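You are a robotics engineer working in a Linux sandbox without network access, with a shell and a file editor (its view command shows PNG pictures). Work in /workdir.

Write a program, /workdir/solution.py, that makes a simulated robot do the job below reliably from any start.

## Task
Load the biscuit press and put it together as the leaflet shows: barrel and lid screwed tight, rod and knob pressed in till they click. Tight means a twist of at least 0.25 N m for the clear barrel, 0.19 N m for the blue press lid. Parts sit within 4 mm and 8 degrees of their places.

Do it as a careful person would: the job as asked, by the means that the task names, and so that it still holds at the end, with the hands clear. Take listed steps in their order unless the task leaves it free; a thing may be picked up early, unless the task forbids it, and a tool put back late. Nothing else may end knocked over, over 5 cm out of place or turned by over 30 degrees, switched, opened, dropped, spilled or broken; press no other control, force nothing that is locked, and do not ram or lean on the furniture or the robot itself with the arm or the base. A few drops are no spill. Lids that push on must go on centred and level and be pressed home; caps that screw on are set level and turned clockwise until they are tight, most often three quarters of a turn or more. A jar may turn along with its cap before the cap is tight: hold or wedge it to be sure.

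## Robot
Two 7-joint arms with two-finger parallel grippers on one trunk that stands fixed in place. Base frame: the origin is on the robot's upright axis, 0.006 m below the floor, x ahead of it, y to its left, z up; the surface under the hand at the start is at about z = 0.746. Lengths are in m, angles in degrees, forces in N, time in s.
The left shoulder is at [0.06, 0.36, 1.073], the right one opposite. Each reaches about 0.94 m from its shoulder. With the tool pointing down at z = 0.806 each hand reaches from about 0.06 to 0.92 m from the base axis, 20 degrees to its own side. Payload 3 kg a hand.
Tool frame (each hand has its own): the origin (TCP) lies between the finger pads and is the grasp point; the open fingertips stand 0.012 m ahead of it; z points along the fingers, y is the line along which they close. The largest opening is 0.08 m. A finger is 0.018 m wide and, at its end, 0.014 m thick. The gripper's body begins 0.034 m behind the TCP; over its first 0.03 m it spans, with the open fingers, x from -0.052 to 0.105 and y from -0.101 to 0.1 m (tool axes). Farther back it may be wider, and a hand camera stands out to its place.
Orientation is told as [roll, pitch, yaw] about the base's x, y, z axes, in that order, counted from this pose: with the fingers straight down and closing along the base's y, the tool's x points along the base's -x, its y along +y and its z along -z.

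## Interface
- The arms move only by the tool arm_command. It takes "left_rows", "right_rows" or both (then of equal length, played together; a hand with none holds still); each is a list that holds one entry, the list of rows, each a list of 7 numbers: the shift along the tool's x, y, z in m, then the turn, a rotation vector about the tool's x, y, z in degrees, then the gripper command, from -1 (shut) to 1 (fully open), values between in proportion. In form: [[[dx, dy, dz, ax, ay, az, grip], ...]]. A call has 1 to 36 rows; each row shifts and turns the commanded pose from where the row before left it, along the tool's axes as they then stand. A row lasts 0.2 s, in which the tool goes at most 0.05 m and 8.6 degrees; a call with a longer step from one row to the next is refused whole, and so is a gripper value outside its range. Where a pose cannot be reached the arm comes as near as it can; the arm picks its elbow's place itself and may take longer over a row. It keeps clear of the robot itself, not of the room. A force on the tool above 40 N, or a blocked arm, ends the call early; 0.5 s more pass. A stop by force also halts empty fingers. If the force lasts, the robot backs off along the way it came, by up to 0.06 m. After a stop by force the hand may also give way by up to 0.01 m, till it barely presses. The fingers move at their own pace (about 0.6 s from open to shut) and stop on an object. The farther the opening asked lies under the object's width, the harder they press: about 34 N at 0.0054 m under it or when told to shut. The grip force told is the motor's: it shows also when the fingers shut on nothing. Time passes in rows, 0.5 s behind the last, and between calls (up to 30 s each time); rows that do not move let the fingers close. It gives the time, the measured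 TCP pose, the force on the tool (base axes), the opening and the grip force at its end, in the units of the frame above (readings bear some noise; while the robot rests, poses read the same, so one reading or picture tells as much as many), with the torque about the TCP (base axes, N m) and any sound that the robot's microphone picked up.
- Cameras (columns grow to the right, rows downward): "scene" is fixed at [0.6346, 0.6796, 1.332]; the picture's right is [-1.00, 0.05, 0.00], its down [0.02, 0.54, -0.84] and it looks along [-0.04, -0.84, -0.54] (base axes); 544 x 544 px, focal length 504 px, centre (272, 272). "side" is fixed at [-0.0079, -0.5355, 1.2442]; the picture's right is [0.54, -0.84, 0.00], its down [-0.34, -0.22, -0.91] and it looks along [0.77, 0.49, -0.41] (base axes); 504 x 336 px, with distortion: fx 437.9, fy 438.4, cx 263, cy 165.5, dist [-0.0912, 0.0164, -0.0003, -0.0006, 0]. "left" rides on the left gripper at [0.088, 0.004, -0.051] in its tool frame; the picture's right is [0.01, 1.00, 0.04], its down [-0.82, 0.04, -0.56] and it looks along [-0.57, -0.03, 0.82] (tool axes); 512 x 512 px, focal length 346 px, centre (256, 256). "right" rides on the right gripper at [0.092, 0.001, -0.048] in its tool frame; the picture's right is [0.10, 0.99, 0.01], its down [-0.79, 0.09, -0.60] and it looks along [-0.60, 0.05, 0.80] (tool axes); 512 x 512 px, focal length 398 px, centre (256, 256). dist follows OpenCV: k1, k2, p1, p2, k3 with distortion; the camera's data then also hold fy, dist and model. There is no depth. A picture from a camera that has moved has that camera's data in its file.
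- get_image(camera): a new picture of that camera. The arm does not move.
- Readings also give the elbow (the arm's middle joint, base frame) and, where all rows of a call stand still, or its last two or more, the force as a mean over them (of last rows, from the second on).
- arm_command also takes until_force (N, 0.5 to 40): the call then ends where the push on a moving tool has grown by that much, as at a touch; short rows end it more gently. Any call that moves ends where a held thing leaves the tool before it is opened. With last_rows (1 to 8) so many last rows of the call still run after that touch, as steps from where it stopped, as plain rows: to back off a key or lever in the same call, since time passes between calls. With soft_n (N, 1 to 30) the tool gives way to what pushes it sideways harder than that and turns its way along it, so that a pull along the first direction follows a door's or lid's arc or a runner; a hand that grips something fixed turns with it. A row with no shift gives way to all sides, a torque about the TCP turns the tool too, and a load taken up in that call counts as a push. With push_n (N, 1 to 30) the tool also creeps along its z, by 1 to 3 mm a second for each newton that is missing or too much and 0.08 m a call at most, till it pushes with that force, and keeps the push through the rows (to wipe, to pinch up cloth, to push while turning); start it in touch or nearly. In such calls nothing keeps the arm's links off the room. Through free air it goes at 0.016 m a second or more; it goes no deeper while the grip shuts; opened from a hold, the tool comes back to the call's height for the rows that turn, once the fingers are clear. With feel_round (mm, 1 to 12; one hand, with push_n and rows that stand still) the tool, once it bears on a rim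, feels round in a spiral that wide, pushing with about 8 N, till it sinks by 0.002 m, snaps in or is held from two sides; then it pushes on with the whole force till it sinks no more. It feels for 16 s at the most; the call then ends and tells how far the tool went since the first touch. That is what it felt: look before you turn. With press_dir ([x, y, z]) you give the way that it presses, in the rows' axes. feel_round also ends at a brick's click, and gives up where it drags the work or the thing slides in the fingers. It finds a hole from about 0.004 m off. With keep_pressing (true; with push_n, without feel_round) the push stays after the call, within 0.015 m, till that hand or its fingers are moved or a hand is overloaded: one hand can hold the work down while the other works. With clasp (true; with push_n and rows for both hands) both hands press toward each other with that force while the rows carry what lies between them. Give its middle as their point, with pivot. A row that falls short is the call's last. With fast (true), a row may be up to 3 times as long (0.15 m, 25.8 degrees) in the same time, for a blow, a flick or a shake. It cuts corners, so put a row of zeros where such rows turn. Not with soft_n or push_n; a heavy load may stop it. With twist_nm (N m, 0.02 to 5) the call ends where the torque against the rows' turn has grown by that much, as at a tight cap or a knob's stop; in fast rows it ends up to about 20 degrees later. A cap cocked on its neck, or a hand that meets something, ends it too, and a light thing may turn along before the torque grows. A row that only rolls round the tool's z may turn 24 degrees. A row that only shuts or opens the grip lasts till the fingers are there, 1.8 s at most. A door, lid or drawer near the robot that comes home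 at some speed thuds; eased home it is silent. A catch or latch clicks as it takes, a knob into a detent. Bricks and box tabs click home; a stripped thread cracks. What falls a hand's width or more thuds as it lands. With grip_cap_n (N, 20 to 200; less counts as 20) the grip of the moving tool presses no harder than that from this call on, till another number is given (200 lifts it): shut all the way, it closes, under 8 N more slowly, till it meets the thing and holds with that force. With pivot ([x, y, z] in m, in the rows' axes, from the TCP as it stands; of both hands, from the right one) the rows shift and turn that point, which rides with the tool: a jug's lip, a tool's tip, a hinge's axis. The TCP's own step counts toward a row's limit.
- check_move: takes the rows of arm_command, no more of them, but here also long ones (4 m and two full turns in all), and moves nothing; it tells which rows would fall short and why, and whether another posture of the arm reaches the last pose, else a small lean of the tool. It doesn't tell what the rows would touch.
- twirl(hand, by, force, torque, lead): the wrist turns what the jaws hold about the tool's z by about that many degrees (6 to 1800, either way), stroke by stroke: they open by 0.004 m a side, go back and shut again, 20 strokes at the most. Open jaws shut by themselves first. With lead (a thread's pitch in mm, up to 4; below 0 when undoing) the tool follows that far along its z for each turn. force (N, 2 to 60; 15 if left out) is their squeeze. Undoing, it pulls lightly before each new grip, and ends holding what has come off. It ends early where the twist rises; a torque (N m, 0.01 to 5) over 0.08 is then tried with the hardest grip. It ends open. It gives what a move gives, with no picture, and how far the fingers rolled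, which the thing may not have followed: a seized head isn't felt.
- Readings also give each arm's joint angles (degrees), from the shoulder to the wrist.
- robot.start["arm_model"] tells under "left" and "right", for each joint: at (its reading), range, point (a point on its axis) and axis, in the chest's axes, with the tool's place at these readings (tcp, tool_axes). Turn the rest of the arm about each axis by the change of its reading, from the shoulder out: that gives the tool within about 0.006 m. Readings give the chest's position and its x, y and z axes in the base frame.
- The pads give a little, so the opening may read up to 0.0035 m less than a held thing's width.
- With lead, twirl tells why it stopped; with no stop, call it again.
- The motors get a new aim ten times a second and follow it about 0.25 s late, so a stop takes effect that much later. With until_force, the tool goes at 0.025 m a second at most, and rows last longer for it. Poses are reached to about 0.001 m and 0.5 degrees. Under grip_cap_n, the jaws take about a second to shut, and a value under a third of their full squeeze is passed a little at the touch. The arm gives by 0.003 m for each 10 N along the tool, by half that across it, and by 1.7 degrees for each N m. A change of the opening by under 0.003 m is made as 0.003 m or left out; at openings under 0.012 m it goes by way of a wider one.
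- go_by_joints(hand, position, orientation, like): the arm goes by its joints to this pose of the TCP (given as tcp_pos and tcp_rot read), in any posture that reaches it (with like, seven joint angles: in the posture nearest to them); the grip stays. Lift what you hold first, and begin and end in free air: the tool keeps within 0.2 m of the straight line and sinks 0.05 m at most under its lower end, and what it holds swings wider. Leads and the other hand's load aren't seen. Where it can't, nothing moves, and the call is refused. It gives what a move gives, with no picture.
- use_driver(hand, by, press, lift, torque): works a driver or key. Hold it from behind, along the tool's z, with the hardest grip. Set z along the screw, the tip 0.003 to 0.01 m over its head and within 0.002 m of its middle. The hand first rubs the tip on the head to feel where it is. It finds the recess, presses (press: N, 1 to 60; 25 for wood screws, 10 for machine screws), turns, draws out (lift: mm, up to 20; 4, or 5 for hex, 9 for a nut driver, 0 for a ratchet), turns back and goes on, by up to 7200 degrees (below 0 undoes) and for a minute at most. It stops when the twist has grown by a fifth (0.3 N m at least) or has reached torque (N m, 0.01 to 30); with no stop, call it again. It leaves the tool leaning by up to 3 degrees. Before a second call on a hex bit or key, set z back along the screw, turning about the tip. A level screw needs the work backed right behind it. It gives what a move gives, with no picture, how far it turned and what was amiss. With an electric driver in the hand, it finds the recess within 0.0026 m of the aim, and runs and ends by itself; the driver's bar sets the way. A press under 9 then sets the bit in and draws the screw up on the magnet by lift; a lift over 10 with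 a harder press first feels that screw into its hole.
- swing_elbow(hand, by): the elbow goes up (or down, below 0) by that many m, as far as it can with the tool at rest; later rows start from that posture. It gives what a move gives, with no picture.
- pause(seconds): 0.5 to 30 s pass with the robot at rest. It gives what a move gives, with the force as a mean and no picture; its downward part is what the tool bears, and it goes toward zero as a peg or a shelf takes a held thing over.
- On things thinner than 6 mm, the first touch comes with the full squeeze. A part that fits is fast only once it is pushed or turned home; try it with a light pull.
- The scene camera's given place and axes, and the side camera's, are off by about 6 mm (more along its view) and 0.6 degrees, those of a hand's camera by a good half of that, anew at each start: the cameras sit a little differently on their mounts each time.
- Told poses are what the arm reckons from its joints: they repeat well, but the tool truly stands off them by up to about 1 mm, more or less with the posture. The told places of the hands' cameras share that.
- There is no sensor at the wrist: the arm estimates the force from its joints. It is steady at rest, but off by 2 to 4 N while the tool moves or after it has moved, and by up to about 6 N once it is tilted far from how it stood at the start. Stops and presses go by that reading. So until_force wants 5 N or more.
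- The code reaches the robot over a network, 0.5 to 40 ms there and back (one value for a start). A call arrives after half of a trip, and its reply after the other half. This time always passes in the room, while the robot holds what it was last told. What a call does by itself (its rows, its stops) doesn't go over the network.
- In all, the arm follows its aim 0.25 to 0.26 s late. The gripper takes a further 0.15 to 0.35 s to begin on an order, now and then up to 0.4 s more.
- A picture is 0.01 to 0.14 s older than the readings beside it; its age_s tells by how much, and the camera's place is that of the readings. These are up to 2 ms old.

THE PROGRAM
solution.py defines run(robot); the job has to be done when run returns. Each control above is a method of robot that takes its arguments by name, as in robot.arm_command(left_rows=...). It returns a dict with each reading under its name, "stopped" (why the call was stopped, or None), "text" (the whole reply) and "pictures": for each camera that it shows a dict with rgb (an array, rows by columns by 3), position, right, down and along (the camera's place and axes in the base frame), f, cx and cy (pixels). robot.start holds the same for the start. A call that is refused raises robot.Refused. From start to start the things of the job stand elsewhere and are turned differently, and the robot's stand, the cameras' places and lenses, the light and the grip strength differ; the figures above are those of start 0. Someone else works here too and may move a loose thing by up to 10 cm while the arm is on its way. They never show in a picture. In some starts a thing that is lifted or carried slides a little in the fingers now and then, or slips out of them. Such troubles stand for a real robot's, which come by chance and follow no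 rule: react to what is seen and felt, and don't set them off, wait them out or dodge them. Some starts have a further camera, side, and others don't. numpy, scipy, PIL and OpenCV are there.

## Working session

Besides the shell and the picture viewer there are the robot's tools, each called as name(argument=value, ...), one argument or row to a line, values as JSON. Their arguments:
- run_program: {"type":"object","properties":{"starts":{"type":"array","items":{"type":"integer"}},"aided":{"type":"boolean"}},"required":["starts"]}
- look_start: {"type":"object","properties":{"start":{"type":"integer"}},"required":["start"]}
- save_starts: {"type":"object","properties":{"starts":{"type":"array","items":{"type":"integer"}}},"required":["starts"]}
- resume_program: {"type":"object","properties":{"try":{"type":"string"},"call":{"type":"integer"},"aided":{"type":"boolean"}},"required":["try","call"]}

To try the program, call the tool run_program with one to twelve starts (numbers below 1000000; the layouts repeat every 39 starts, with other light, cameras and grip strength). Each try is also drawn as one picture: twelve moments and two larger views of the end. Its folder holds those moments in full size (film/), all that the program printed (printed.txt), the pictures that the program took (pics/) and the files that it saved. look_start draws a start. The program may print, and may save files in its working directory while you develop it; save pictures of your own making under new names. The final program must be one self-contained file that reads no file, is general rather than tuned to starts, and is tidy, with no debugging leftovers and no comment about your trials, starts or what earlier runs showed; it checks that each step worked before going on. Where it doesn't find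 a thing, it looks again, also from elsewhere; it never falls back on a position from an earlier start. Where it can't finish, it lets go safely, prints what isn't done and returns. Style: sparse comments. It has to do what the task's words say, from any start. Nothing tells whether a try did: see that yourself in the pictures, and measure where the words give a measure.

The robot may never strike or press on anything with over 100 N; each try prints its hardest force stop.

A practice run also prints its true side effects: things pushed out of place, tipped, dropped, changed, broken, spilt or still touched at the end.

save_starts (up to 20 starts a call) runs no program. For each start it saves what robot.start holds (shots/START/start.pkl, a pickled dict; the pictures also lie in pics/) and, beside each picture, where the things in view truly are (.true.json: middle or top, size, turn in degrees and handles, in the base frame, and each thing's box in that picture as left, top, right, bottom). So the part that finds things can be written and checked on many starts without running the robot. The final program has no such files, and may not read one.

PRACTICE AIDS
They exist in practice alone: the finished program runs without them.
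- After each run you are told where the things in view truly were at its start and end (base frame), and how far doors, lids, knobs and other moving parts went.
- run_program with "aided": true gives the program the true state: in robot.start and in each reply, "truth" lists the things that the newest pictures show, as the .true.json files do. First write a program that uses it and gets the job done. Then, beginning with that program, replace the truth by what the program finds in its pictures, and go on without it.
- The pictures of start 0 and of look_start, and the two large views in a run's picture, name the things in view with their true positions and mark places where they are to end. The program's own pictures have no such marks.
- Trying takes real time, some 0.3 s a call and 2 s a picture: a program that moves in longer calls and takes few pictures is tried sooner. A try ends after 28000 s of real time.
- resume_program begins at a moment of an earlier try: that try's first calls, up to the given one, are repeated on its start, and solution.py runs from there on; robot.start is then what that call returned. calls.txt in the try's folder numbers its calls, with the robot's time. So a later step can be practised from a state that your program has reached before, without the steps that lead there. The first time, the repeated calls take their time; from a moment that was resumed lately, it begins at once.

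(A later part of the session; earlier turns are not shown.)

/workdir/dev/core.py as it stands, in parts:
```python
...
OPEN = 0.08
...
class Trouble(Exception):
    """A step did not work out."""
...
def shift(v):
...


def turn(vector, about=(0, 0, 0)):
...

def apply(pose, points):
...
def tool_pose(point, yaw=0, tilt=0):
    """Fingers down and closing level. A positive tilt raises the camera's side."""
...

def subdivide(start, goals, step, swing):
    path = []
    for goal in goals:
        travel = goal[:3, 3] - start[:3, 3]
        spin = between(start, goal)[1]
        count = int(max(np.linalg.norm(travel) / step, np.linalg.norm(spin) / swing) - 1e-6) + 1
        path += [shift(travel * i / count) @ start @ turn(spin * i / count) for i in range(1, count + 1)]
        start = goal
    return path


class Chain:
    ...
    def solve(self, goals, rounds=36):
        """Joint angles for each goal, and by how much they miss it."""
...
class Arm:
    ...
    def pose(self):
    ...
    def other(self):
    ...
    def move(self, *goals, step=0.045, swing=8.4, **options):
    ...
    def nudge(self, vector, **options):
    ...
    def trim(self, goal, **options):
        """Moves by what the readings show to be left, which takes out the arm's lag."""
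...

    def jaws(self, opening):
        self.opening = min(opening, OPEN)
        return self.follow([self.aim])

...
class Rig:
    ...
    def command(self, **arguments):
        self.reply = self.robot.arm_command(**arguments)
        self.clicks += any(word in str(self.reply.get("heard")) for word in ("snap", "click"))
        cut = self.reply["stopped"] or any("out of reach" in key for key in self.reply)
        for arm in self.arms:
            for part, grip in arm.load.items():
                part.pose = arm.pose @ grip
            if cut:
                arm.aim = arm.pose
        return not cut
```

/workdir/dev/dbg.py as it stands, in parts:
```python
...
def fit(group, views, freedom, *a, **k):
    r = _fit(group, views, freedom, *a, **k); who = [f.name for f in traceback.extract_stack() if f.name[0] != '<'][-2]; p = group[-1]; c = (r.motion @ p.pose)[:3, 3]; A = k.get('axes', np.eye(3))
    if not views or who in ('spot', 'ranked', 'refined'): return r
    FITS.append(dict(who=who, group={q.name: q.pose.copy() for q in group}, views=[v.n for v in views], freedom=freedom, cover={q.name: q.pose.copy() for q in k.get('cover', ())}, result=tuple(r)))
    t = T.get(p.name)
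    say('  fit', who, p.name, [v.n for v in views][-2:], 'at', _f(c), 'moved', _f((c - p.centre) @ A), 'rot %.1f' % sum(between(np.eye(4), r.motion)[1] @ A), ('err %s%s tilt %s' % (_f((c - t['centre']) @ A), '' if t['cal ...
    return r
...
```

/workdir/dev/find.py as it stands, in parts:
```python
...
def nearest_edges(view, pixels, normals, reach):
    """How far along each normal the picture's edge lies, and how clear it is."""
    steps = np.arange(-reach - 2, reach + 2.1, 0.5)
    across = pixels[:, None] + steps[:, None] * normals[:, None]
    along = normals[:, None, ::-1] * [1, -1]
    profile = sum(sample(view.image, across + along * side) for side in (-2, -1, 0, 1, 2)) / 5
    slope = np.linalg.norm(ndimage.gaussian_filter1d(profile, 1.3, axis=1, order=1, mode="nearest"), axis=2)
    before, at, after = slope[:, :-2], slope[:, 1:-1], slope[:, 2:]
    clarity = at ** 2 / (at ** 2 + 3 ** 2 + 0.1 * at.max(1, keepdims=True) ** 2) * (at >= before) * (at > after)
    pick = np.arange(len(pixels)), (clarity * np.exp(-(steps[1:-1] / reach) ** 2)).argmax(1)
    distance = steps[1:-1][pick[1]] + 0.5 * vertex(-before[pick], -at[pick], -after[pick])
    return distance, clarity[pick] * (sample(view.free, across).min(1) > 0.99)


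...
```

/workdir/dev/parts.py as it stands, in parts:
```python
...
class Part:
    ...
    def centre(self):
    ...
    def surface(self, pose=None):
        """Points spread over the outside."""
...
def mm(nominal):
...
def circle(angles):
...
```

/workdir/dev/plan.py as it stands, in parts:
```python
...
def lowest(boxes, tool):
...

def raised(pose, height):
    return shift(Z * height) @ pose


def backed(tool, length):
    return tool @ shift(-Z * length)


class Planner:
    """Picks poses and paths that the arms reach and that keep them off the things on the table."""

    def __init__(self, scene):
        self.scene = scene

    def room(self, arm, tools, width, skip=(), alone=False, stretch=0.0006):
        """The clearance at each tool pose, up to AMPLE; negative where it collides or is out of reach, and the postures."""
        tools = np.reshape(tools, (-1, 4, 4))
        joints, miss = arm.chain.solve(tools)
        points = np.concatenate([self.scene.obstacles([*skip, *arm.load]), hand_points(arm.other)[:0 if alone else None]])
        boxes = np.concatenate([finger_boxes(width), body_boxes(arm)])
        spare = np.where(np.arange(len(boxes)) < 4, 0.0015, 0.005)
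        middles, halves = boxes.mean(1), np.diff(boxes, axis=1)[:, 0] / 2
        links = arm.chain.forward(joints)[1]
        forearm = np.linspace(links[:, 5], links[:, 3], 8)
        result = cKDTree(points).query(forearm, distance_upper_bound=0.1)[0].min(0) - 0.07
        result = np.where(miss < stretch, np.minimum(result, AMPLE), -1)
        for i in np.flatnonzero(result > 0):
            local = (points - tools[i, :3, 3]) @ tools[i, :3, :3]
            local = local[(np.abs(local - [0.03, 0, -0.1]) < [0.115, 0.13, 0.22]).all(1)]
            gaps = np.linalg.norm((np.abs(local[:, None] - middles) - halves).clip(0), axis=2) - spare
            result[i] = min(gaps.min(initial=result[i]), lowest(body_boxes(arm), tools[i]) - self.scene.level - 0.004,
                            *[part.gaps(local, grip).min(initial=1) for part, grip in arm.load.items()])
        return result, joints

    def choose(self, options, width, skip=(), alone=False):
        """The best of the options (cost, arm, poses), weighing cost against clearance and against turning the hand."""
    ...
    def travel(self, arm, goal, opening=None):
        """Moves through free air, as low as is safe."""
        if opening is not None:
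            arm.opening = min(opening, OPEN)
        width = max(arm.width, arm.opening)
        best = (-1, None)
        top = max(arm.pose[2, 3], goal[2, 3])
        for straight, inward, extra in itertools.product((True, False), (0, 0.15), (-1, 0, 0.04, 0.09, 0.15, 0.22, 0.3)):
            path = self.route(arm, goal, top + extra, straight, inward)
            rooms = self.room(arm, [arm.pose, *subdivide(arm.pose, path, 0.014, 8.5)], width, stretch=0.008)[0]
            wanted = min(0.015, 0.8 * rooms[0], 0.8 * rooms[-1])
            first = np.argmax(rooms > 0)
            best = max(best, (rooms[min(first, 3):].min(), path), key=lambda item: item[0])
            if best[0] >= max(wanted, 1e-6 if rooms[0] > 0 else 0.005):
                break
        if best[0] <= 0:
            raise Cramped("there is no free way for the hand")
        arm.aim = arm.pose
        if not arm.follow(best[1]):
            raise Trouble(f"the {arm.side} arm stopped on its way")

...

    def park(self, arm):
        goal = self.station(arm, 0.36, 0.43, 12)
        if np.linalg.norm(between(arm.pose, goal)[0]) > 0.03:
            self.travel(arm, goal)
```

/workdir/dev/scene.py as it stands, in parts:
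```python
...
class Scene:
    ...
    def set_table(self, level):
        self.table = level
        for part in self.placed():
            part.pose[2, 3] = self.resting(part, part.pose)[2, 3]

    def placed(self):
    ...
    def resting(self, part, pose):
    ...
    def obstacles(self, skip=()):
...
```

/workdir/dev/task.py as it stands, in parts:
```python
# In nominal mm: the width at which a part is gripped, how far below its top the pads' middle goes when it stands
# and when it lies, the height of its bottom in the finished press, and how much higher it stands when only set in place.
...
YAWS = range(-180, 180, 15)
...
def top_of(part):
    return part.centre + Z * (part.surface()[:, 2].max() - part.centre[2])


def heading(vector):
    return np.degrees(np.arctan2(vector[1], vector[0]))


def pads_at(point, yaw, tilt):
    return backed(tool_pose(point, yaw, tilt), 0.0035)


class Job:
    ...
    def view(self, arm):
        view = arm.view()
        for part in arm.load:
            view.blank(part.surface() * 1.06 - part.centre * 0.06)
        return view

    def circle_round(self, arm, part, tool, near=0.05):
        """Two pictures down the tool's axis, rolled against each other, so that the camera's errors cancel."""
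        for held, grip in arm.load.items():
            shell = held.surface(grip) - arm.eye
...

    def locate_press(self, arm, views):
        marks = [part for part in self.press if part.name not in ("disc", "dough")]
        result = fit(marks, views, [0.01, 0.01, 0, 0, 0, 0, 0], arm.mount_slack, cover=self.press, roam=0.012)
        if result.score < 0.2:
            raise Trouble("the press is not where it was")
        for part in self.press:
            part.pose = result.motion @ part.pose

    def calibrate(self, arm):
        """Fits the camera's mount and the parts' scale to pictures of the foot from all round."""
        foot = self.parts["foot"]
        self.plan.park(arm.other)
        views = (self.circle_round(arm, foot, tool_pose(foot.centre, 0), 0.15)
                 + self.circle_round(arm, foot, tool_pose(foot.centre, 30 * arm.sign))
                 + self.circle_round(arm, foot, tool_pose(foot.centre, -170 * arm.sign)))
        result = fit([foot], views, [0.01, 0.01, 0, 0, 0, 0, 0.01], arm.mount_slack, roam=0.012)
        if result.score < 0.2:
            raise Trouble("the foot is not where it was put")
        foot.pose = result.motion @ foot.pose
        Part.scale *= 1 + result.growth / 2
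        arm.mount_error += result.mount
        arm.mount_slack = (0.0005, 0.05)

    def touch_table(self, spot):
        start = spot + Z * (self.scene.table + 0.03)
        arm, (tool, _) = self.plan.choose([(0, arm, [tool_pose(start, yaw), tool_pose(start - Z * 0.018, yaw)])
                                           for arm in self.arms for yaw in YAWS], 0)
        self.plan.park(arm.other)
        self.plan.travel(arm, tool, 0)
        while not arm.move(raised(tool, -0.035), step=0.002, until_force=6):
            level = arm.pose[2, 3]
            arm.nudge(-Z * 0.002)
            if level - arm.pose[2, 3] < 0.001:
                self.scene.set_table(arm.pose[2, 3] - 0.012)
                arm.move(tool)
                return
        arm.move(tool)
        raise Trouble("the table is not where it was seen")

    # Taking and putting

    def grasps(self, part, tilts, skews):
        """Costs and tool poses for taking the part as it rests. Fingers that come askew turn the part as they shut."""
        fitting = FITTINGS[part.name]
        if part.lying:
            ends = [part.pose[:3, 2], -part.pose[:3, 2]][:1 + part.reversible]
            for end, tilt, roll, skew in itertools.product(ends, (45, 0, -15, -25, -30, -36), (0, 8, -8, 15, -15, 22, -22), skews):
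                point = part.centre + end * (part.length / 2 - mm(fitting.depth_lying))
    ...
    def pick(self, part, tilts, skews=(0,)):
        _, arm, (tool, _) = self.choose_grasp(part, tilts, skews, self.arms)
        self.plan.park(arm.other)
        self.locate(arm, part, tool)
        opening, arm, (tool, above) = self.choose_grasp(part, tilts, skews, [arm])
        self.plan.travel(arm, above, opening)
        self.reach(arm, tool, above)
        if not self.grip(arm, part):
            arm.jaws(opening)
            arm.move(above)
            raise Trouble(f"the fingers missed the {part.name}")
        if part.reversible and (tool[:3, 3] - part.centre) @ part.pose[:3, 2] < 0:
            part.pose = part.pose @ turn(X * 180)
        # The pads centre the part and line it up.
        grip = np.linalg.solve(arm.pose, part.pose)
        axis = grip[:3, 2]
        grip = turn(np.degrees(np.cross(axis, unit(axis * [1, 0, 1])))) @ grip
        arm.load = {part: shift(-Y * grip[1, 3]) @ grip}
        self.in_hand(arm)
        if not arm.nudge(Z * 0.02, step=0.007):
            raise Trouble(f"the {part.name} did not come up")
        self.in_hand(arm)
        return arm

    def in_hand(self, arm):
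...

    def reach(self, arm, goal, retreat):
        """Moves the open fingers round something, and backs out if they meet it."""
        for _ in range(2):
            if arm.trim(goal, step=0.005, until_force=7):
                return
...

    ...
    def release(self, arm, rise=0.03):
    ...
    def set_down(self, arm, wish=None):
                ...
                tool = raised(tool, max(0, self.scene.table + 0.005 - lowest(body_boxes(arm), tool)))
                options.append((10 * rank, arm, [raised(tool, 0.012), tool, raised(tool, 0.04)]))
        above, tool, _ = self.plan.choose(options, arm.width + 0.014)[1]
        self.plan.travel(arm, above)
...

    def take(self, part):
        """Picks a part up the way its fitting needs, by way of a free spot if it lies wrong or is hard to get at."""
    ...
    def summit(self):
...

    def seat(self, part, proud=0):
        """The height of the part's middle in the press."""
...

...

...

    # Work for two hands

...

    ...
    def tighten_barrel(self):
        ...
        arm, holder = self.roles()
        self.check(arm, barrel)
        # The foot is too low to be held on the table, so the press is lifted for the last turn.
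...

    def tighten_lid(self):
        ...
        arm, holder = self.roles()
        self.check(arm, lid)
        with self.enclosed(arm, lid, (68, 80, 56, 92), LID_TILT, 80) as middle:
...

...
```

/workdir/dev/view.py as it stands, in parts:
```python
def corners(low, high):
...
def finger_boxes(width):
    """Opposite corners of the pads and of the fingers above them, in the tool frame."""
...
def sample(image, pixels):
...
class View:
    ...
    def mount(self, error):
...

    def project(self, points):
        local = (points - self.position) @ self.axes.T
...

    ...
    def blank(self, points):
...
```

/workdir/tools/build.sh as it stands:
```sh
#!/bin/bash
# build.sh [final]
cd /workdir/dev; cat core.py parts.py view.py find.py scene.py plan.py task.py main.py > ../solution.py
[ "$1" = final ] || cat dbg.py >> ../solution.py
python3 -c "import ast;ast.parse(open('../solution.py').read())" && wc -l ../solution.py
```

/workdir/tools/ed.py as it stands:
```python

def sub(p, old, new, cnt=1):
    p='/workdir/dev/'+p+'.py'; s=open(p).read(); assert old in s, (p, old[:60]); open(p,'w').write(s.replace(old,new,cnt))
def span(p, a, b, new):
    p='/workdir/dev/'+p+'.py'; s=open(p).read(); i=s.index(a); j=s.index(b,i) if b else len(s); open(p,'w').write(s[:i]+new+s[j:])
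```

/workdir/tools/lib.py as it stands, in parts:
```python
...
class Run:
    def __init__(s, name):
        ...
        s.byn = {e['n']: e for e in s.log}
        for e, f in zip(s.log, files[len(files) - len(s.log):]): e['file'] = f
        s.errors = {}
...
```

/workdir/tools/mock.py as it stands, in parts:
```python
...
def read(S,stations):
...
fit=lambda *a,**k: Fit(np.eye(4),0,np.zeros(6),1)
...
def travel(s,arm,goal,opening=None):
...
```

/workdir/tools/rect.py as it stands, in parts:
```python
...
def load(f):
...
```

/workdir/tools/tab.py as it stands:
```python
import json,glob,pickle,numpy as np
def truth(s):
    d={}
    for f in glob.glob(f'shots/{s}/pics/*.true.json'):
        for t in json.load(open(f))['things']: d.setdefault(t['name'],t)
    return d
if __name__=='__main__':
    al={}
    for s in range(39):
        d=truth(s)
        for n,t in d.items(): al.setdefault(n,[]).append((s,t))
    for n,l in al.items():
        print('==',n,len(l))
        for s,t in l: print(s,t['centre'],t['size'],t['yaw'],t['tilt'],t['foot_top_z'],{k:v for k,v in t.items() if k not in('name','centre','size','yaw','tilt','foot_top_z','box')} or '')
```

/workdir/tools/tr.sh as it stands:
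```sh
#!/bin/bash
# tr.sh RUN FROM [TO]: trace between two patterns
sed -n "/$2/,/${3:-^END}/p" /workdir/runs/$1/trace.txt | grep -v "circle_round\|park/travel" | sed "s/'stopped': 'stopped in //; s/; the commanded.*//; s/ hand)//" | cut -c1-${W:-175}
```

```bash
cd /workdir && W=170 tools/tr.sh 031_start124 "STEP 430" "FAILED 559" | grep -v "screw/jaws\|grip/jaws\|screw/nudge" | head -30; grep "fit in_hand" runs/031_start124/trace.txt | cut -c1-150; ls runs/031_start124/pics | tail -50 | tr '\n' ' '
```

```text
STEP 430 screw the barrel tight
  fit locate_press barrel [432, 434] at [473.7 -15.3 781.6] moved [0.3 1.8 0.0] rot 0.0 err [-0.3 2.7 -17.4] tilt 180  score 0.55
  fit check barrel [432, 434] at [475.3 -15.2 797.0] moved [1.6 0.1 15.4] rot 0.0 err [1.3 2.8 -2.0] tilt 180  score 0.61
  . 435 enclosed/travel r 12 602 [472.8 -14.6 857.7] [-0 -0 90] F [-2 -1 -0] Tz 0.05 0.07 w 69.0 0.0  
  . 436 reach/trim r 7 604 [473.8 -15.8 822.3] [0 -0 90] F [-2 -1 -2] Tz 0.1 0.07 w 69.0 0.0  
 > screw 436 right barrel  
  . 438 tighten_barrel/screw r 8 607 [473.6 -14.7 823.2] [0 0 150] F [-2 -0 -1] Tz 0.04 0.07 w 69.0 0.1  
  . 440 tighten_barrel/screw r 1 609 [473.5 -15.0 823.1] [0 0 150] F [-6 -3 6] Tz 0.05 0.07 w 47.9 35.3  
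  . 441 tighten_barrel/screw r 15 613 [475.3 -15.9 822.2] [-0 -0 30] F [1 -2 7] Tz 0.09 0.11 w 47.9 35.0  
  . 444 tighten_barrel/screw r 16 618 [474.1 -15.1 821.8] [0 0 150] F [-3 2 0] Tz 0.05 0.11 w 69.0 0.2  
  . 446 tighten_barrel/screw r 1 621 [474.0 -15.2 821.7] [0 0 150] F [-3 -1 5] Tz 0.09 0.11 w 47.9 34.7  
  . 447 tighten_barrel/screw r 15 624 [473.8 -13.9 821.1] [0 -0 30] F [-0 2 8] Tz 0.16 0.15 w 47.9 35.3  
  . 450 tighten_barrel/screw r 15 630 [474.0 -16.1 821.4] [0 0 150] F [-1 0 -1] Tz 0.05 0.12 w 69.0 0.0  
  . 452 tighten_barrel/screw r 1 632 [473.5 -15.6 821.6] [0 0 150] F [-3 -3 8] Tz 0.09 0.13 w 47.9 35.0  
  . 453 tighten_barrel/screw r 15 636 [474.4 -14.8 821.5] [0 -0 30] F [2 2 8] Tz 0.11 0.09 w 47.9 35.0  
  . 456 tighten_barrel/screw r 16 642 [473.9 -15.3 822.1] [0 0 150] F [-2 -0 -2] Tz 0.08 0.04 w 69.0 0.0  
  . 458 tighten_barrel/screw r 1 644 [473.7 -15.4 822.0] [0 0 150] F [-2 -2 5] Tz 0.09 0.03 w 47.9 35.5  
  . 459 tighten_barrel/screw r 15 647 [474.3 -15.0 821.9] [0 -0 30] F [-1 -2 12] Tz 0.1 0.15 w 47.9 34.8  
  . 462 tighten_barrel/screw r 15 653 [474.0 -14.9 821.1] [-0 -0 150] F [-1 -1 -2] Tz 0.11 0.12 w 69.0 0.1  
  . 464 tighten_barrel/screw r 1 655 [474.1 -15.0 821.2] [-0 -0 150] F [-2 -3 4] Tz 0.09 0.13 w 47.9 34.9  
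  . 465 tighten_barrel/screw r 15 659 [475.6 -15.1 821.1] [-0 -0 30] F [2 -1 10] Tz 0.21 0.12 w 47.9 35.1  
  . 468 tighten_barrel/screw r 16 665 [473.6 -15.4 821.6] [0 -0 150] F [-1 -0 -4] Tz 0.11 0.13 w 69.0 0.0  
  . 470 tighten_barrel/screw r 1 667 [473.7 -15.1 821.6] [0 -0 150] F [-2 -3 4] Tz 0.12 0.14 w 47.9 34.8  
  . 471 tighten_barrel/screw r 36 675 [473.2 -14.7 821.5] [0 -0 42] F [0 -0 6] Tz 0.18 0.09 w 47.9 34.9  
  . 472 tighten_barrel/screw r 4 676 [473.5 -14.6 821.5] [0 -0 30] F [-1 2 6] Tz 0.15 0.1 w 47.9 34.5  
  . 475 tighten_barrel/screw r 16 682 [473.8 -14.5 821.1] [0 0 150] F [-3 -1 -2] Tz 0.11 0.06 w 69.0 0.1  
  . 477 tighten_barrel/screw r 1 684 [473.8 -14.5 821.1] [0 0 150] F [-4 -3 6] Tz 0.14 0.06 w 47.9 34.8  
  . 478 tighten_barrel/screw r 36 692 [473.6 -14.0 821.0] [0 -0 42] F [-2 3 4] Tz 0.01 0.11 w 47.9 34.9  
  . 479 tighten_barrel/screw r 4 693 [473.8 -14.4 821.0] [0 -0 30] F [-2 -2 6] Tz 0.15 0.1 w 47.9 35.1  
  . 482 tighten_barrel/screw r 15 699 [473.7 -15.5 821.5] [-0 -0 150] F [-1 0 -3] Tz -0.01 0.14 w 69.0 0.0  
  fit in_hand foot [86] at [519.9 -252.9 743.2] moved [2.8 0.3 0.9] rot -0.1 err [4.1 0.1 0.8] tilt 0  score 0.76
  fit in_hand foot [88] at [519.8 -252.9 762.9] moved [2.7 0.3 1.3] rot -0.3 err [3.2 0.1 0.1] tilt 0  score 0.68
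  fit in_hand foot [90] at [462.2 15.1 756.0] moved [2.6 0.1 0.4] rot -0.6 err [3.8 0.1 -0.0] tilt 0  score 0.69
  fit in_hand foot [203] at [416.0 62.4 742.8] moved [2.0 0.8 -0.5] rot -0.2 err [2.0 -0.1 1.2] tilt 0  score 0.64
  fit in_hand foot [205] at [415.7 62.5 762.9] moved [2.6 0.6 -0.9] rot -0.6 err [3.6 0.6 0.1] tilt 0  score 0.58
  fit in_hand foot [207] at [469.3 -14.6 756.1] moved [2.5 0.9 -0.9] rot -0.6 err [2.9 0.7 0.9] tilt 0  score 0.62
  fit in_hand disc [243] at [655.3 10.0 763.6] moved [-0.1 0.1 -0.1] rot 0.3 err [0.2 0.1 0.4] tilt 0  score 0.65
  fit in_hand disc [245] at [654.7 10.0 783.2] moved [-0.2 0.3 -0.1] rot 0.2 err [-0.3 -0.1 0.8] tilt 0  score 0.66
  fit in_hand disc [251] at [471.3 -16.6 774.8] moved [-0.1 0.2 0.1] rot 0.3 err [0.2 0.7 1.2] tilt 0  score 0.67
  fit in_hand barrel [269] at [791.8 -42.3 751.2] moved [4.2 0.1 2.6] rot -1.2 err [2.9 0.2 4.8] tilt 90  score 0.04
  fit in_hand barrel [271] at [790.8 -40.0 772.4] moved [1.1 0.1 1.7] rot 0.3 err [-0.1 0.7 3.6] tilt 90  score 0.09
  fit in_hand barrel [274] at [510.3 -221.6 798.0] moved [4.6 0.0 1.3] rot -1.2 err [4.0 -1.2 4.2] tilt 180  score 0.06
  fit in_hand barrel [285] at [504.4 -225.7 779.7] moved [1.6 -0.2 1.2] rot 0.7 err [0.7 -0.2 3.3] tilt 180  score 0.47
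  fit in_hand barrel [287] at [504.1 -225.4 800.4] moved [2.1 -0.4 1.1] rot 0.1 err [1.1 -0.2 2.6] tilt 180  score 0.49
  fit in_hand barrel [293] at [467.8 -13.5 816.1] moved [5.1 -0.2 3.1] rot 0.4 err [4.4 -0.8 5.0] tilt 180  score 0.56
426_left.json 426_left.png 428_left.json 428_left.png 430_left.json 430_left.png 432_left.json 432_left.png 434_right.json 434_right.png 436_right.json 436_right.png 438_right.json 438_right.png 440_right.json 440_right.png 442_right.json 442_right.png 445_right.json 445_right.png 447_right.json 447_right.png 449_right.json 449_right.png 451_right.json 451_right.png 453_right.json 453_right.png 455_right.json 455_right.png 457_right.json 457_right.png 459_right.json 459_right.png 461_right.json 461_right.png 463_right.json 463_right.png 465_right.json 465_right.png 467_right.json 467_right.png 469_right.json 469_right.png 472_right.json 472_right.png 474_right.json 474_right.png 608_scene.json 608_scene.png 
```

```bash
cd /workdir && cat > /tmp/a.py <<'E'
exec(open('/workdir/tools/lib.py').read())
r=Run('031_start124')
for n in (352,):
    e=r.byn[n]; print(e['file'], {k:(v['centre'],v.get('tilt'),v['call']) for k,v in e['T'].items() if k in('foot','barrel','disc')}, e['poses']['barrel'][:3,3])
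    Image.open(e['file']).save('/tmp/v.png')
E
python3 /tmp/a.py; cat runs/031_start124/printed.txt | cut -c1-300 | head -20; sed -n '/STEP 306/,/ 330 /p' runs/031_start124/trace.txt | grep -v jaws | cut -c1-150 | head -14
```

```text
/workdir/runs/031_start124/pics/397_left.png {'foot': ([0.474, -0.018, 0.785], 0, 352), 'disc': ([0.474, -0.018, 0.786], 0, 352), 'barrel': ([0.473, -0.018, 0.841], 180, 352)} [ 0.4733 -0.0171  0.8607]
Could not stand the foot: the foot is not where it was put
Could not screw the barrel tight: the press is not where it was
Could not screw the barrel tight: the barrel does not get tight
Not done: screw the barrel tight, load the dough, put in the piston, set in the rod, click the rod home, set on the lid, screw the lid tight, slip on the collar, slip on the handle, set on the knob, click the knob home
STEP 306 screw the barrel tight
  . 307 circle_round/travel r 12 420 [473.6 -16.1 904.6] [0 0 120] F [-3 1 -2] Tz -0.07 0.07 w 79.9 0.1  
  . 309 check/circle_round r 6 421 [473.6 -16.0 904.2] [-0 0 30] F [-2 1 -1] Tz 0.05 0.12 w 79.9 0.2  
  fit locate_press barrel [308, 310] at [473.5 -16.7 803.6] moved [-0.2 -0.1 0.0] rot 0.0 err [1.5 -0.7 -1.4] tilt 180  score 0.73
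  fit check barrel [308, 310] at [471.7 -15.0 803.3] moved [-1.8 1.7 -0.3] rot 0.0 err [-0.3 1.0 -1.7] tilt 180  score 0.64
  . 311 enclosed/travel r 12 425 [473.7 -16.4 881.2] [-0 0 90] F [-2 0 0] Tz -0.09 0.23 w 69.0 0.0  
  . 312 reach/trim r 8 427 [473.3 -16.3 844.8] [0 -0 90] F [-3 2 -0] Tz 0.04 0.19 w 69.0 0.0  
 > screw 312 right barrel  
  . 314 tighten_barrel/screw r 8 430 [474.5 -16.5 844.9] [0 0 150] F [-1 -1 -1] Tz 0.17 0.2 w 69.0 0.1  
  . 316 tighten_barrel/screw r 1 432 [474.2 -16.6 844.8] [0 0 150] F [-4 -4 6] Tz 0.21 0.2 w 49.3 35.1  
  . 317 tighten_barrel/screw r 15 436 [474.3 -14.9 843.8] [0 0 30] F [0 3 6] Tz 0.06 0.13 w 49.3 35.1  
  . 318 screw/nudge r 1 436 [474.2 -16.2 843.8] [0 0 30] F [-0 1 1] Tz 0.11 0.14 w 49.3 35.7  
  . 320 tighten_barrel/screw r 16 441 [474.1 -17.1 844.3] [0 0 150] F [-3 1 -3] Tz 0.03 0.27 w 68.3 0.0  
  . 322 tighten_barrel/screw r 1 444 [474.4 -16.3 844.1] [0 0 150] F [-1 1 5] Tz 0.01 0.28 w 49.3 34.8  
```

View /tmp/v.png

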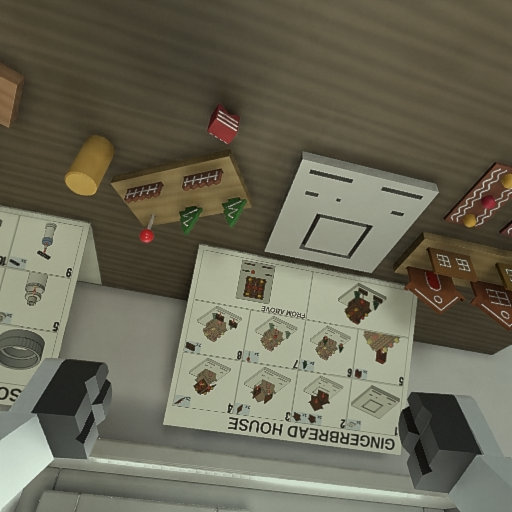

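```bash
cd /workdir && python3 - <<'E'
s=open('tools/lib.py').read()
s=s.replace("for e, f in zip(s.log, files[len(files) - len(s.log):]): e['file'] = f","files = [f for f in files if 'scene' not in f]\n        for e, f in zip(s.log, files if s.log[0]['n'] < 10 else files[len(files) - len(s.log):]): e['file'] = f")
open('tools/lib.py','w').write(s)
E
python3 /tmp/a.py; grep -c . runs/031_start124/calls.txt; sed -n 1,4p runs/031_start124/calls.txt | cut -c1-200; ls runs/031_start124/pics/*.png | wc -l
```

```text
/workdir/runs/031_start124/pics/389_left.png {'foot': ([0.474, -0.018, 0.785], 0, 352), 'disc': ([0.474, -0.018, 0.786], 0, 352), 'barrel': ([0.473, -0.018, 0.841], 180, 352)} [ 0.4733 -0.0171  0.8607]
561
1 1.9 s arm_command
2 4.9 s arm_command
3 4.9 s get_image
4 5.9 s arm_command
175
```

View /tmp/v.png

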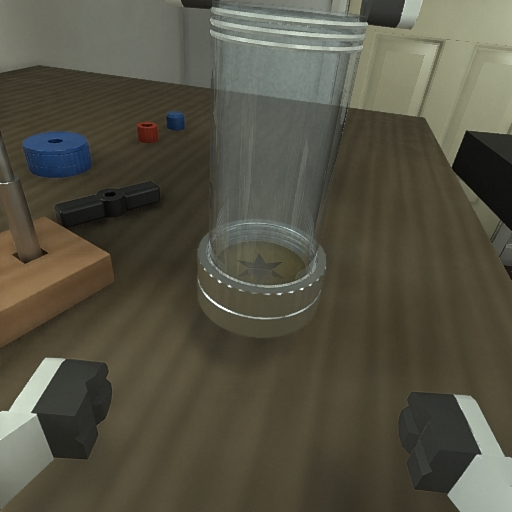

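```bash
cd /workdir && cp -r dev /tmp/dev_031
cat > /tmp/e.py <<'E'
exec(open('/workdir/tools/ed.py').read())
sub('core','''    def jaws(self, opening):''','''    def lower(self, goal):
        """Goes gently down to the goal; returns False if the tool comes to bear on something first."""
        while not self.trim(goal, step=0.003, until_force=5) and self.pose[2, 3] > goal[2, 3] + 0.0015:
            level = self.pose[2, 3]
            self.nudge(-Z * 0.003, step=0.001)  # the force reading alone gives false alarms
            if level - self.pose[2, 3] < 0.0013:
                self.nudge(Z * 0.003)
                return False
        return True

    def jaws(self, opening):''')
sub('core','''def subdivide(''','''def raised(pose, height):
    return shift(Z * height) @ pose


def backed(tool, length):
    return tool @ shift(-Z * length)


def heading(vector):
    return np.degrees(np.arctan2(vector[1], vector[0]))


def subdivide(''')
span('plan','def raised(','class Planner','')
span('task','def heading(','def pads_at','')
sub('scene','''        for part in self.placed():
            part.pose[2, 3] = self.resting(part, part.pose)[2, 3]''','''        for part in self.placed():
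            if part not in self.press:
                part.pose[2, 3] = self.resting(part, part.pose)[2, 3]''')
sub('plan','''        for i in np.flatnonzero(result > 0):''','''        for part, grip in arm.load.items():
            result = np.minimum(result, (part.surface(grip) @ tools[:, 2, :3].T).min(0) + tools[:, 2, 3] - self.scene.level + 0.004)
        for i in np.flatnonzero(result > 0):''')
sub('plan','wanted = min(0.015, ','wanted = min(0.024 if arm.load else 0.015, ')
sub('plan','''    def park(self''','''    def vantage(self, arm, point, bearing):
        """A tool pose from which the camera sees the point from the side, from about that bearing."""
        things = cKDTree(self.scene.obstacles([*self.scene.press, *arm.other.load]))
        options = []
        for swing, reach, slope in itertools.product(range(-45, 46, 15), (0.24, 0.28, 0.33), (12, 19, 27)):
            eye = point + reach * (circle(bearing + swing) + Z * np.tan(np.radians(slope)))
            tool = tool_pose((0, 0, 0), bearing + swing + 180, slope + arm.pitch - 85)
            hidden = things.query(np.linspace(point, eye, 20)[3:])[0].min() < 0.025
            options.append((abs(swing) + 300 * reach + slope + 60 * hidden, arm, [shift(eye - tool[:3, :3] @ arm.eye) @ tool]))
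        return self.choose(options, OPEN)[1][0]

    def park(self''')
sub('find',''' * (at >= before) * (at > after)
''',''' * (at >= before) * (at > after)
    clarity *= (sample(view.free, across[:, 1:-1]) > 0.99) & (sample(view.free, pixels[:, None]) > 0.99)
''')
sub('find',"clarity[pick] * (sample(view.free, across).min(1) > 0.99)","clarity[pick]")
sub('view','''    def project(self''','''    def displace(self, vector):
        self.told = shift(vector) @ self.told
        self.mount(self.error)

    def project(self''')
span('task','# In nominal mm: the width','TILTS =','''# In nominal mm: the width at which a part is gripped; how far below its top the pads' middle goes when it stands and
# when it lies; the part that it enters or goes over; the part that bears it, and how far its bottom ends above that
# one's; and how much higher it stands before it is screwed or pressed home.
Fitting = collections.namedtuple("Fitting", "width depth depth_lying mate base seat proud")
FITTINGS = {
    "foot": Fitting(57.5, 10, 9, None, None, 0, 0),
    "disc": Fitting(47, 2, 1.5, "foot", "foot", 12.5, 0),
    "barrel": Fitting(47, 13, 18, "foot", "foot", 15.5, 6),
    "dough": Fitting(39, 14, 32, "barrel", "foot", 15.5, 0),
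    "piston": Fitting(20, 1.5, 3, "barrel", "foot", 95.5, 0),
    "rod": Fitting(8, 15, 42, "piston", "piston", 12, 1.3),
    "lid": Fitting(57, 8, 9, "rod", "foot", 105.5, 6.5),
    "collar": Fitting(23, 0.5, 5, "rod", "foot", 131.5, 0),
    "handle": Fitting(22, 4, 5, "rod", "rod", 64, 0),
    "knob": Fitting(23, 4, 5, "rod", "rod", 82, 1),
}
''')
sub('task','''    return part.centre + Z * (part.surface()[:, 2].max() - part.centre[2])''','''    if part.pose[2, 2] > 0.9:
        return apply(part.pose, Z * part.length / 2)
    return part.centre + Z * (part.surface()[:, 2].max() - part.centre[2])''')
sub('task','''            view.blank(part.surface() * 1.06 - part.centre * 0.06)
''','''            view.blank(part.surface() * 1.06 - part.centre * 0.06)
        for low, high in finger_boxes(arm.other.width):
            box = apply(arm.other.pose, corners(low - 0.001, high + 0.001))
            if ((box - view.position) @ view.axes[2]).min() > 0.02:
                view.blank(box)
''')
span('task','    def locate_press(','    def calibrate','''    def fit_press(self, views, freedom, **options):
        marks = [part for part in self.press if part.name not in ("disc", "dough")]
        result = fit(marks, views, freedom, cover=self.press, **options)
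        if result.score < 0.2:
            raise Trouble("the press is not where it was")
        return result.motion

    def locate_press(self, arm, views):
        motion = self.fit_press(views, [0.01, 0.01, 0, 0, 0, 0, 0], slack=arm.mount_slack, roam=0.012)
        for part in self.press:
            part.pose = motion @ part.pose

    def side_view(self, watcher):
        """A picture of the press, brought into line with where the other hand found it, and its level axes."""
        view = self.view(watcher)
        axes = turn(Z * heading(self.press[0].centre - view.position))[:3, :3]
        view.displace(-self.fit_press([view], [0, 0.002, 0.002, 0, 0, 0, 0], axes=axes, roam=0.004)[:3, 3])
        return view, axes

    def sight(self, arm, mate):
        """The other hand's camera shows how the held part really stands to its mate."""
        (part, grip), = arm.load.items()
        view, axes = self.side_view(arm.other)
        play = [0, 0.002, 0.002, 1.5 * (mate.name == "rod"), 0, 0, 0]
        mate.pose = fit([mate], [view], play, axes=axes, cover=[*self.press, part], roam=0.002).motion @ mate.pose
        best, result = 0, None
        for pitch, roam in ((0, 0.003), (0, 0.025), (10, 0.025), (-10, 0.025), (20, 0.025), (-20, 0.025)):
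            part.pose = arm.pose @ turn(Y * pitch) @ grip
            trial = fit([part], [view], [0.01, 0, 0.02, 0, 4, 0, 0], axes=arm.pose[:3, :3], roam=roam)
            if trial.score > best:
                best, result = trial.score + 0.05, trial.motion @ part.pose
        if best < 0.2:
            raise Trouble(f"the {part.name} is not to be seen in the fingers")
        arm.load = {part: np.linalg.solve(arm.pose, result)}

''')
span('task','        while not arm.move(raised(tool, -0.035)','    # Taking and putting','''        missed = arm.lower(raised(tool, -0.035))
        level = arm.pose[2, 3] - 0.012
        arm.trim(tool)
        if missed:
            raise Trouble("the table is not where it was seen")
        self.scene.set_table(level)

''')
span('task','''        self.in_hand(arm)
        if not arm.nudge''','    def reach(','''        if not arm.nudge(Z * 0.03, step=0.01):
            raise Trouble(f"the {part.name} did not come up")
        return arm

''')
sub('task','[raised(tool, 0.012), tool, raised(tool, 0.04)]','[raised(tool, 0.03), tool]')
sub('task','above, tool, _ = self.plan.choose(options, arm.width + 0.014)','above, tool = self.plan.choose(options, arm.width + 0.014)')
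sub('task','''        self.in_hand(arm)
        arm.trim(raised(tool, -0.003), step=0.002, until_force=5)
''','''        arm.lower(raised(tool, -0.002))
''')
span('task','    def seat(self','    # Work for two hands','''    def seat(self, part, loose=False):
        """The height of the part's middle in the press."""
        fitting = FITTINGS[part.name]
        base = self.parts.get(fitting.base)
        bottom = base.centre[2] - base.length / 2 if base and base.name != "foot" else self.scene.table
        return bottom + mm(fitting.seat + loose * fitting.proud) + part.length / 2

    def add(self, name):
        part, mate = self.parts[name], self.parts[FITTINGS[name].mate]
        arm = self.take(part)
        watcher = arm.other

        def entry(yaw):
            """The tool pose that holds the part upright, just touching the top of the press."""
            tool = np.linalg.inv(arm.load[part])
            return shift([*top_of(mate)[:2], self.summit() + part.length / 2]) @ turn(Z * (yaw + 90 - heading(tool[:3, 1]))) @ tool

        # The fingers close toward the other hand, whose camera thus sees what their pads leave uncertain.
        options = [((5 if part.bar else 0.7) * abs((yaw + 90) % 180 - 90), arm,
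                    [raised(entry(yaw), 0.03), backed(entry(yaw), 0.06) @ turn(Z * roll)]) for yaw in YAWS for roll in (60, -60)]
        tool = self.plan.choose(options, arm.width)[1][0]
        yaw = heading(tool[:3, 1]) - 90
        views = self.circle_round(arm, mate, tool)
        self.locate_press(arm, views)
        if mate.name in ("piston", "rod"):
            lean = 1.5 * (mate.name == "rod")
            mate.pose = fit([mate], views, [0.002, 0.002, 0, lean, lean, 0, 0], arm.mount_slack, cover=self.press, roam=0.002).motion @ mate.pose
        self.plan.travel(arm, raised(entry(yaw), 0.03))
        self.plan.travel(watcher, self.plan.vantage(watcher, top_of(mate), heading(tool[:3, 1] * tool[1, 1] * watcher.sign)), OPEN)
        for height in (0.008, 0.004):
            self.sight(arm, mate)
            arm.trim(raised(entry(yaw), height), step=0.008)
        self.sink(arm, entry(yaw))
        self.release(arm, 0.01)
        part.pose = shift([*mate.centre[:2], self.seat(part, True)]) @ turn(Z * heading(part.pose[:3, 0]))
        arm.nudge(Z * (max(self.summit(), top_of(part)[2]) + 0.05 - arm.pose[2, 3]), step=0.015)
        arm.jaws(OPEN)
        self.check(part, [self.view(arm), self.side_view(watcher)[0]])
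        self.press.append(part)

    def sink(self, arm, entry):
        """Lowers the held part from the entry pose as far as the fingers can go, feeling for the way in."""
        part, = arm.load
        depth = self.summit() + part.length / 2 - self.seat(part, True)
        if part.name in ("disc", "dough", "piston"):
            depth = min(depth, lowest(finger_boxes(0), entry) - self.summit() - (0.004 if part.name == "dough" else 0.001))
        elif part.name == "collar":
            depth = entry[2, 3] + 0.028 - self.summit()
        slack = 0.0018 if part.name in ("barrel", "lid") else 0.004
        across = entry[:3, 1]
        along = np.cross(across, Z)
        for a, b in ((0, 0), (0, 0.8), (0, -0.8), (0.8, 0), (-0.8, 0), (0, 1.6), (0, -1.6), (1, 1), (-1, -1), (1, -1), (-1, 1)):
            goal = shift((a * along + b * across) / 1000 - Z * depth) @ entry
            arm.trim(raised(goal, max(0, arm.pose[2, 3] - goal[2, 3] - 0.0015)))
            if part.name == "rod" and not self.enters_hub(arm, raised(goal, depth - 0.005)):
                arm.nudge(Z * 0.009)
            elif arm.lower(goal) or arm.pose[2, 3] < goal[2, 3] + slack:
                return
            else:
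                arm.nudge(Z * 0.005)
        arm.trim(raised(entry, 0.03))
        raise Trouble(f"the {part.name} does not go in")

    def enters_hub(self, arm, goal):
        """The piston yields on the soft dough, so only the camera tells whether the rod pushes it down."""
        piston = self.parts["piston"]
        arm.lower(goal)
        view, axes = self.side_view(arm.other)
        return fit([piston], [view], [0, 0.002, 0.005, 0, 0, 0, 0], axes=axes, cover=[*self.press, *arm.load]).motion[2, 3] > -0.002

    def check(self, part, views):
        result = fit([part], views, [0.002, 0.002, 0.01, 0, 0, 10 * part.directed, 0], (0.0005, 0.05), cover=self.press, roam=0.012)
        if part.name in ("piston", "rod"):
            part.pose = result.motion @ part.pose
        return result

    def look_over_press(self, arm):
        top = max(self.press, key=lambda part: top_of(part)[2])
        self.locate_press(arm, self.circle_round(arm, top, tool_pose(top.centre, -30 * arm.sign)))

''')
sub('task','self.check(arm, barrel)','self.look_over_press(arm)')
sub('task','self.check(arm, lid)','self.look_over_press(arm)')
import re
p='/workdir/dev/task.py'; s=open(p).read(); s=re.sub(r'self\.add\(("\w+"), "\w+"\)',r'self.add(\1)',s); open(p,'w').write(s)
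sub('task','''        marks = [part for part in self.press if part.name not in ("disc", "dough")]
        result''','''        marks = [part for part in self.press if part.name in ("foot", "barrel", "lid")]
        result''')
E
python3 /tmp/e.py; cat tools/mock.py
```

```text
"""Kinematic dry run of the planner on the true layouts."""
import pickle,sys,time,traceback; sys.path.insert(0,'tools')
from tab import truth
for f in 'core parts view find scene plan task main'.split(): exec(compile(open(f'dev/{f}.py').read(),f'dev/{f}.py','exec'))
cv2.setNumThreads(1)
class Mock:
    def __init__(s,st):
        s.start=st; s.r={k:v for k,v in st.items() if k not in('pictures',)}; s.r['stopped']=None; s.t=0; s.calls=0; s.pics=0; s.w={}
        s.p={h:tool_pose(st[h+'_tcp_pos']) for h in('left','right')}
    def get_image(s,camera): s.pics+=1; return s.start
    def arm_command(s,**a):
        h='left' if 'left_rows' in a else 'right'; s.calls+=1; s.t+=.5
        assert 1<=len(a[h+'_rows'][0])<=36
        for r in a[h+'_rows'][0]:
            assert np.linalg.norm(r[:3])<=.05 and np.linalg.norm(r[3:6])<=(24 if np.abs(r[:5]).max()<1e-6 else 8.6),r
            s.p[h]=s.p[h]@shift(r[:3])@turn(r[3:6]); s.t+=.2
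        s.r=dict(s.r); s.r[h+'_tcp_pos']=s.p[h][:3,3]; s.r[h+'_tcp_rot']=Rotation.from_matrix((s.p[h]@turn(Y*180))[:3,:3]).as_euler('xyz',degrees=True)
        s.r[h+'_gripper_width']=max((r[6]+1)*.04,s.w.get(h,0)); s.r[h+'_finger_force']=5; s.r['heard']='snap'
        if (r[6]+1)*.04>s.w.get(h,0)+.002: s.w[h]=0
        return s.r
def short(n): return 'dough' if 'dough' in n else n.split()[-1]
def read(S,stations):
    S.table=zt; Part.scale=k; pts=[np.zeros((0,3))]
    for n,t in TT.items():
        if short(n) in SHAPES and 'biscuit' not in n:
            S.parts[short(n)].pose=shift(t['centre'])@turn(Z*t['yaw'])@(turn(Y*90) if short(n)=='barrel' else np.eye(4)); continue
        a,b,c=t['size']; g=np.stack(np.meshgrid(np.arange(-a/2,a/2+.004,.007),np.arange(-b/2,b/2+.004,.007),[0.]),-1).reshape(-1,3); P=shift([*t['centre'][:2],0])@turn(Z*t['yaw'])
        g[:,2]=t['foot_top_z'][1]-zt
        if 'leaflet' in n: g[:,2]=np.minimum(c,(g[:,1]*np.sign(P[0,1])+b/2)*1.96)
        if max(a,b)<.6: pts.append(apply(P,g))
    S.clutter=np.concatenate(pts); S.bare=(S.CELLS[:,0]>.33)&(abs(S.CELLS[:,1])<.6)
Scene.read=read
fit=lambda *a,**k: Fit(np.eye(4),0,np.zeros(6),1)
Job.touch_table=lambda s,spot:None
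Job.in_hand=lambda s,a:None
_g=Job.grip
def grip(s,arm,part,width=None): M.w[arm.side]=mm(width or FITTINGS[part.name].width); return _g(s,arm,part,width)
Job.grip=grip
def screw(s,arm,part,middle,span,turned=0,holder=None):
    r=s.plan.room(arm,[turn(Z*a,part.centre)@middle for a in np.linspace(-span/2,span/2,9)],OPEN,s.press)[0]; out.append(f'screw{r.min()*1000:.0f}'); arm.move(turn(Z*-span/2,part.centre)@middle); grip(s,arm,part); return .006*(turned==0)
Job.screw=screw
_p=Job.pick
def pick(s,part,*a):
    arm=_p(s,part,*a); t=np.degrees(np.arcsin(-arm.pose[2,0]*-1)); r=s.plan.room(arm,raised(arm.pose,-.03),arm.width+.008,[part])[0][0]
    out.append(f"{part.name[:3]}{arm.side[0].upper()}{'' if abs(t)<1 else round(t)}"+(f'({r*1000:.0f})' if r<.004 else '')); return arm
Job.pick=pick
_t=Planner.travel
def travel(s,arm,goal,opening=None):
    try: _t(s,arm,goal,opening)
    except Cramped:
        e=lambda p:np.round([*p[:3,3]*1000,*Rotation.from_matrix((p@turn(Y*180))[:3,:3]).as_euler('xyz',degrees=True)]).astype(int)
        print('   ',st,arm.side,e(arm.pose),e(goal),''.join('!' if r<-.5 else 'x' if r<=0 else '.' for r in s.room(arm,[arm.pose,*s.route(arm,goal,max(arm.pose[2,3],goal[2,3])+.15,True,.15)],max(arm.width,arm.opening),stretch=.008)[0])); raise
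Planner.travel=travel
for st in map(int,sys.argv[1:]):
    TT=truth(st); zt=TT['press foot']['foot_top_z'][0] if 'press foot' in TT else TT['blue press lid']['foot_top_z'][0]; k=TT['clear barrel']['size'][2]/.1
    M=Mock(pickle.load(open(f'shots/{st}/start.pkl','rb'))); job=Job(M); out=[]; t0=time.time()
    for name,step in job.steps():
        try: step()
        except Trouble as e: out.append(f'FAIL[{name}: {e} @{[f.name for f in traceback.extract_tb(e.__traceback__)][-4:-1]}]'); break
    print(st,np.round(job.parts["foot"].centre[:2],2),*out,f'| {M.t:.0f}s {M.calls}c {M.pics}p cpu{time.time()-t0:.0f}',flush=True)
```

```bash
cd /workdir && python3 - <<'E'
s=open('tools/mock.py').read()
s=s.replace("Job.in_hand=lambda s,a:None\n","""_v=Planner.vantage
def vantage(s,arm,point,bearing):
    t=_v(s,arm,point,bearing); e=apply(t,arm.eye)-point; sw=round((heading(e)-bearing+180)%360-180); r=round(100*np.hypot(*e[:2])); sl=round(np.degrees(np.arctan2(e[2],np.hypot(*e[:2])))); out.append('<'+(f's{sw}' if sw else '')+(f'r{r}' if r>24 else '')+(f'e{sl}' if sl>12 else '')+(f'b{abs(bearing):.0f}' if abs(abs(bearing)-90)>1 else '')+'>'); return t
Planner.vantage=vantage
""")
open('tools/mock.py','w').write(s)
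E
cat tools/mockall.sh; OMP_NUM_THREADS=1 python3 tools/mock.py 4 7 2>&1 | tail -8
```

```text
export OMP_NUM_THREADS=1; python3 -W ignore tools/mock.py $(seq 0 2 38) > /tmp/a.txt 2>&1 & python3 -W ignore tools/mock.py $(seq 1 2 38) > /tmp/b.txt 2>&1; wait; cat /tmp/a.txt /tmp/b.txt | sort -n > /tmp/mock.txt; grep -E 'FAIL|^ |screw-|Error' /tmp/mock.txt | cut -c1-230
4 [0.5 0. ] fooR disL <r28e19> barL-25 barL <r28e19> screw25 screw8 douL(4) <> pisR-10 <> rodR <> lidR43 <> screw9 colR(4) <> hanR(4) <> knoR20 <> | 544s 305c 133p cpu12
7 [0.5  0.01] fooR disL <> barR-25 barR(4) <> screw25 screw8 douL(4) <> pisR(4) <> rodR <> lidR43(4) <> screw9 colR(4) <> hanR(4) <> knoR <> | 540s 305c 133p cpu12
```

```bash
cd /workdir && sed -i "s/who in ('spot', 'ranked', 'refined')/who in ('spot', 'ranked', 'refined', 'read')/" dev/dbg.py && tools/build.sh && python3 -c "import ast;ast.parse(open('solution.py').read())"; bash tools/mockall.sh; grep -o "<[^>]*>" /tmp/mock.txt | sort | uniq -c | sort -rn | head -30 | tr '\n' ' '
```

```text
1548 ../solution.py
18 [ 0.6  -0.02] fooL(4) disL <b120> barL-15 barL <> screw25 screw9 douR(3) <> pisR(3) <> FAIL[set in the rod: there is no room to take the rod @['take', 'pick', 'pick']] | 294s 169c 87p cpu11
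    298 <>      42 <r28>       3 <r28e19>       2 <e19>       1 <b120> 
```

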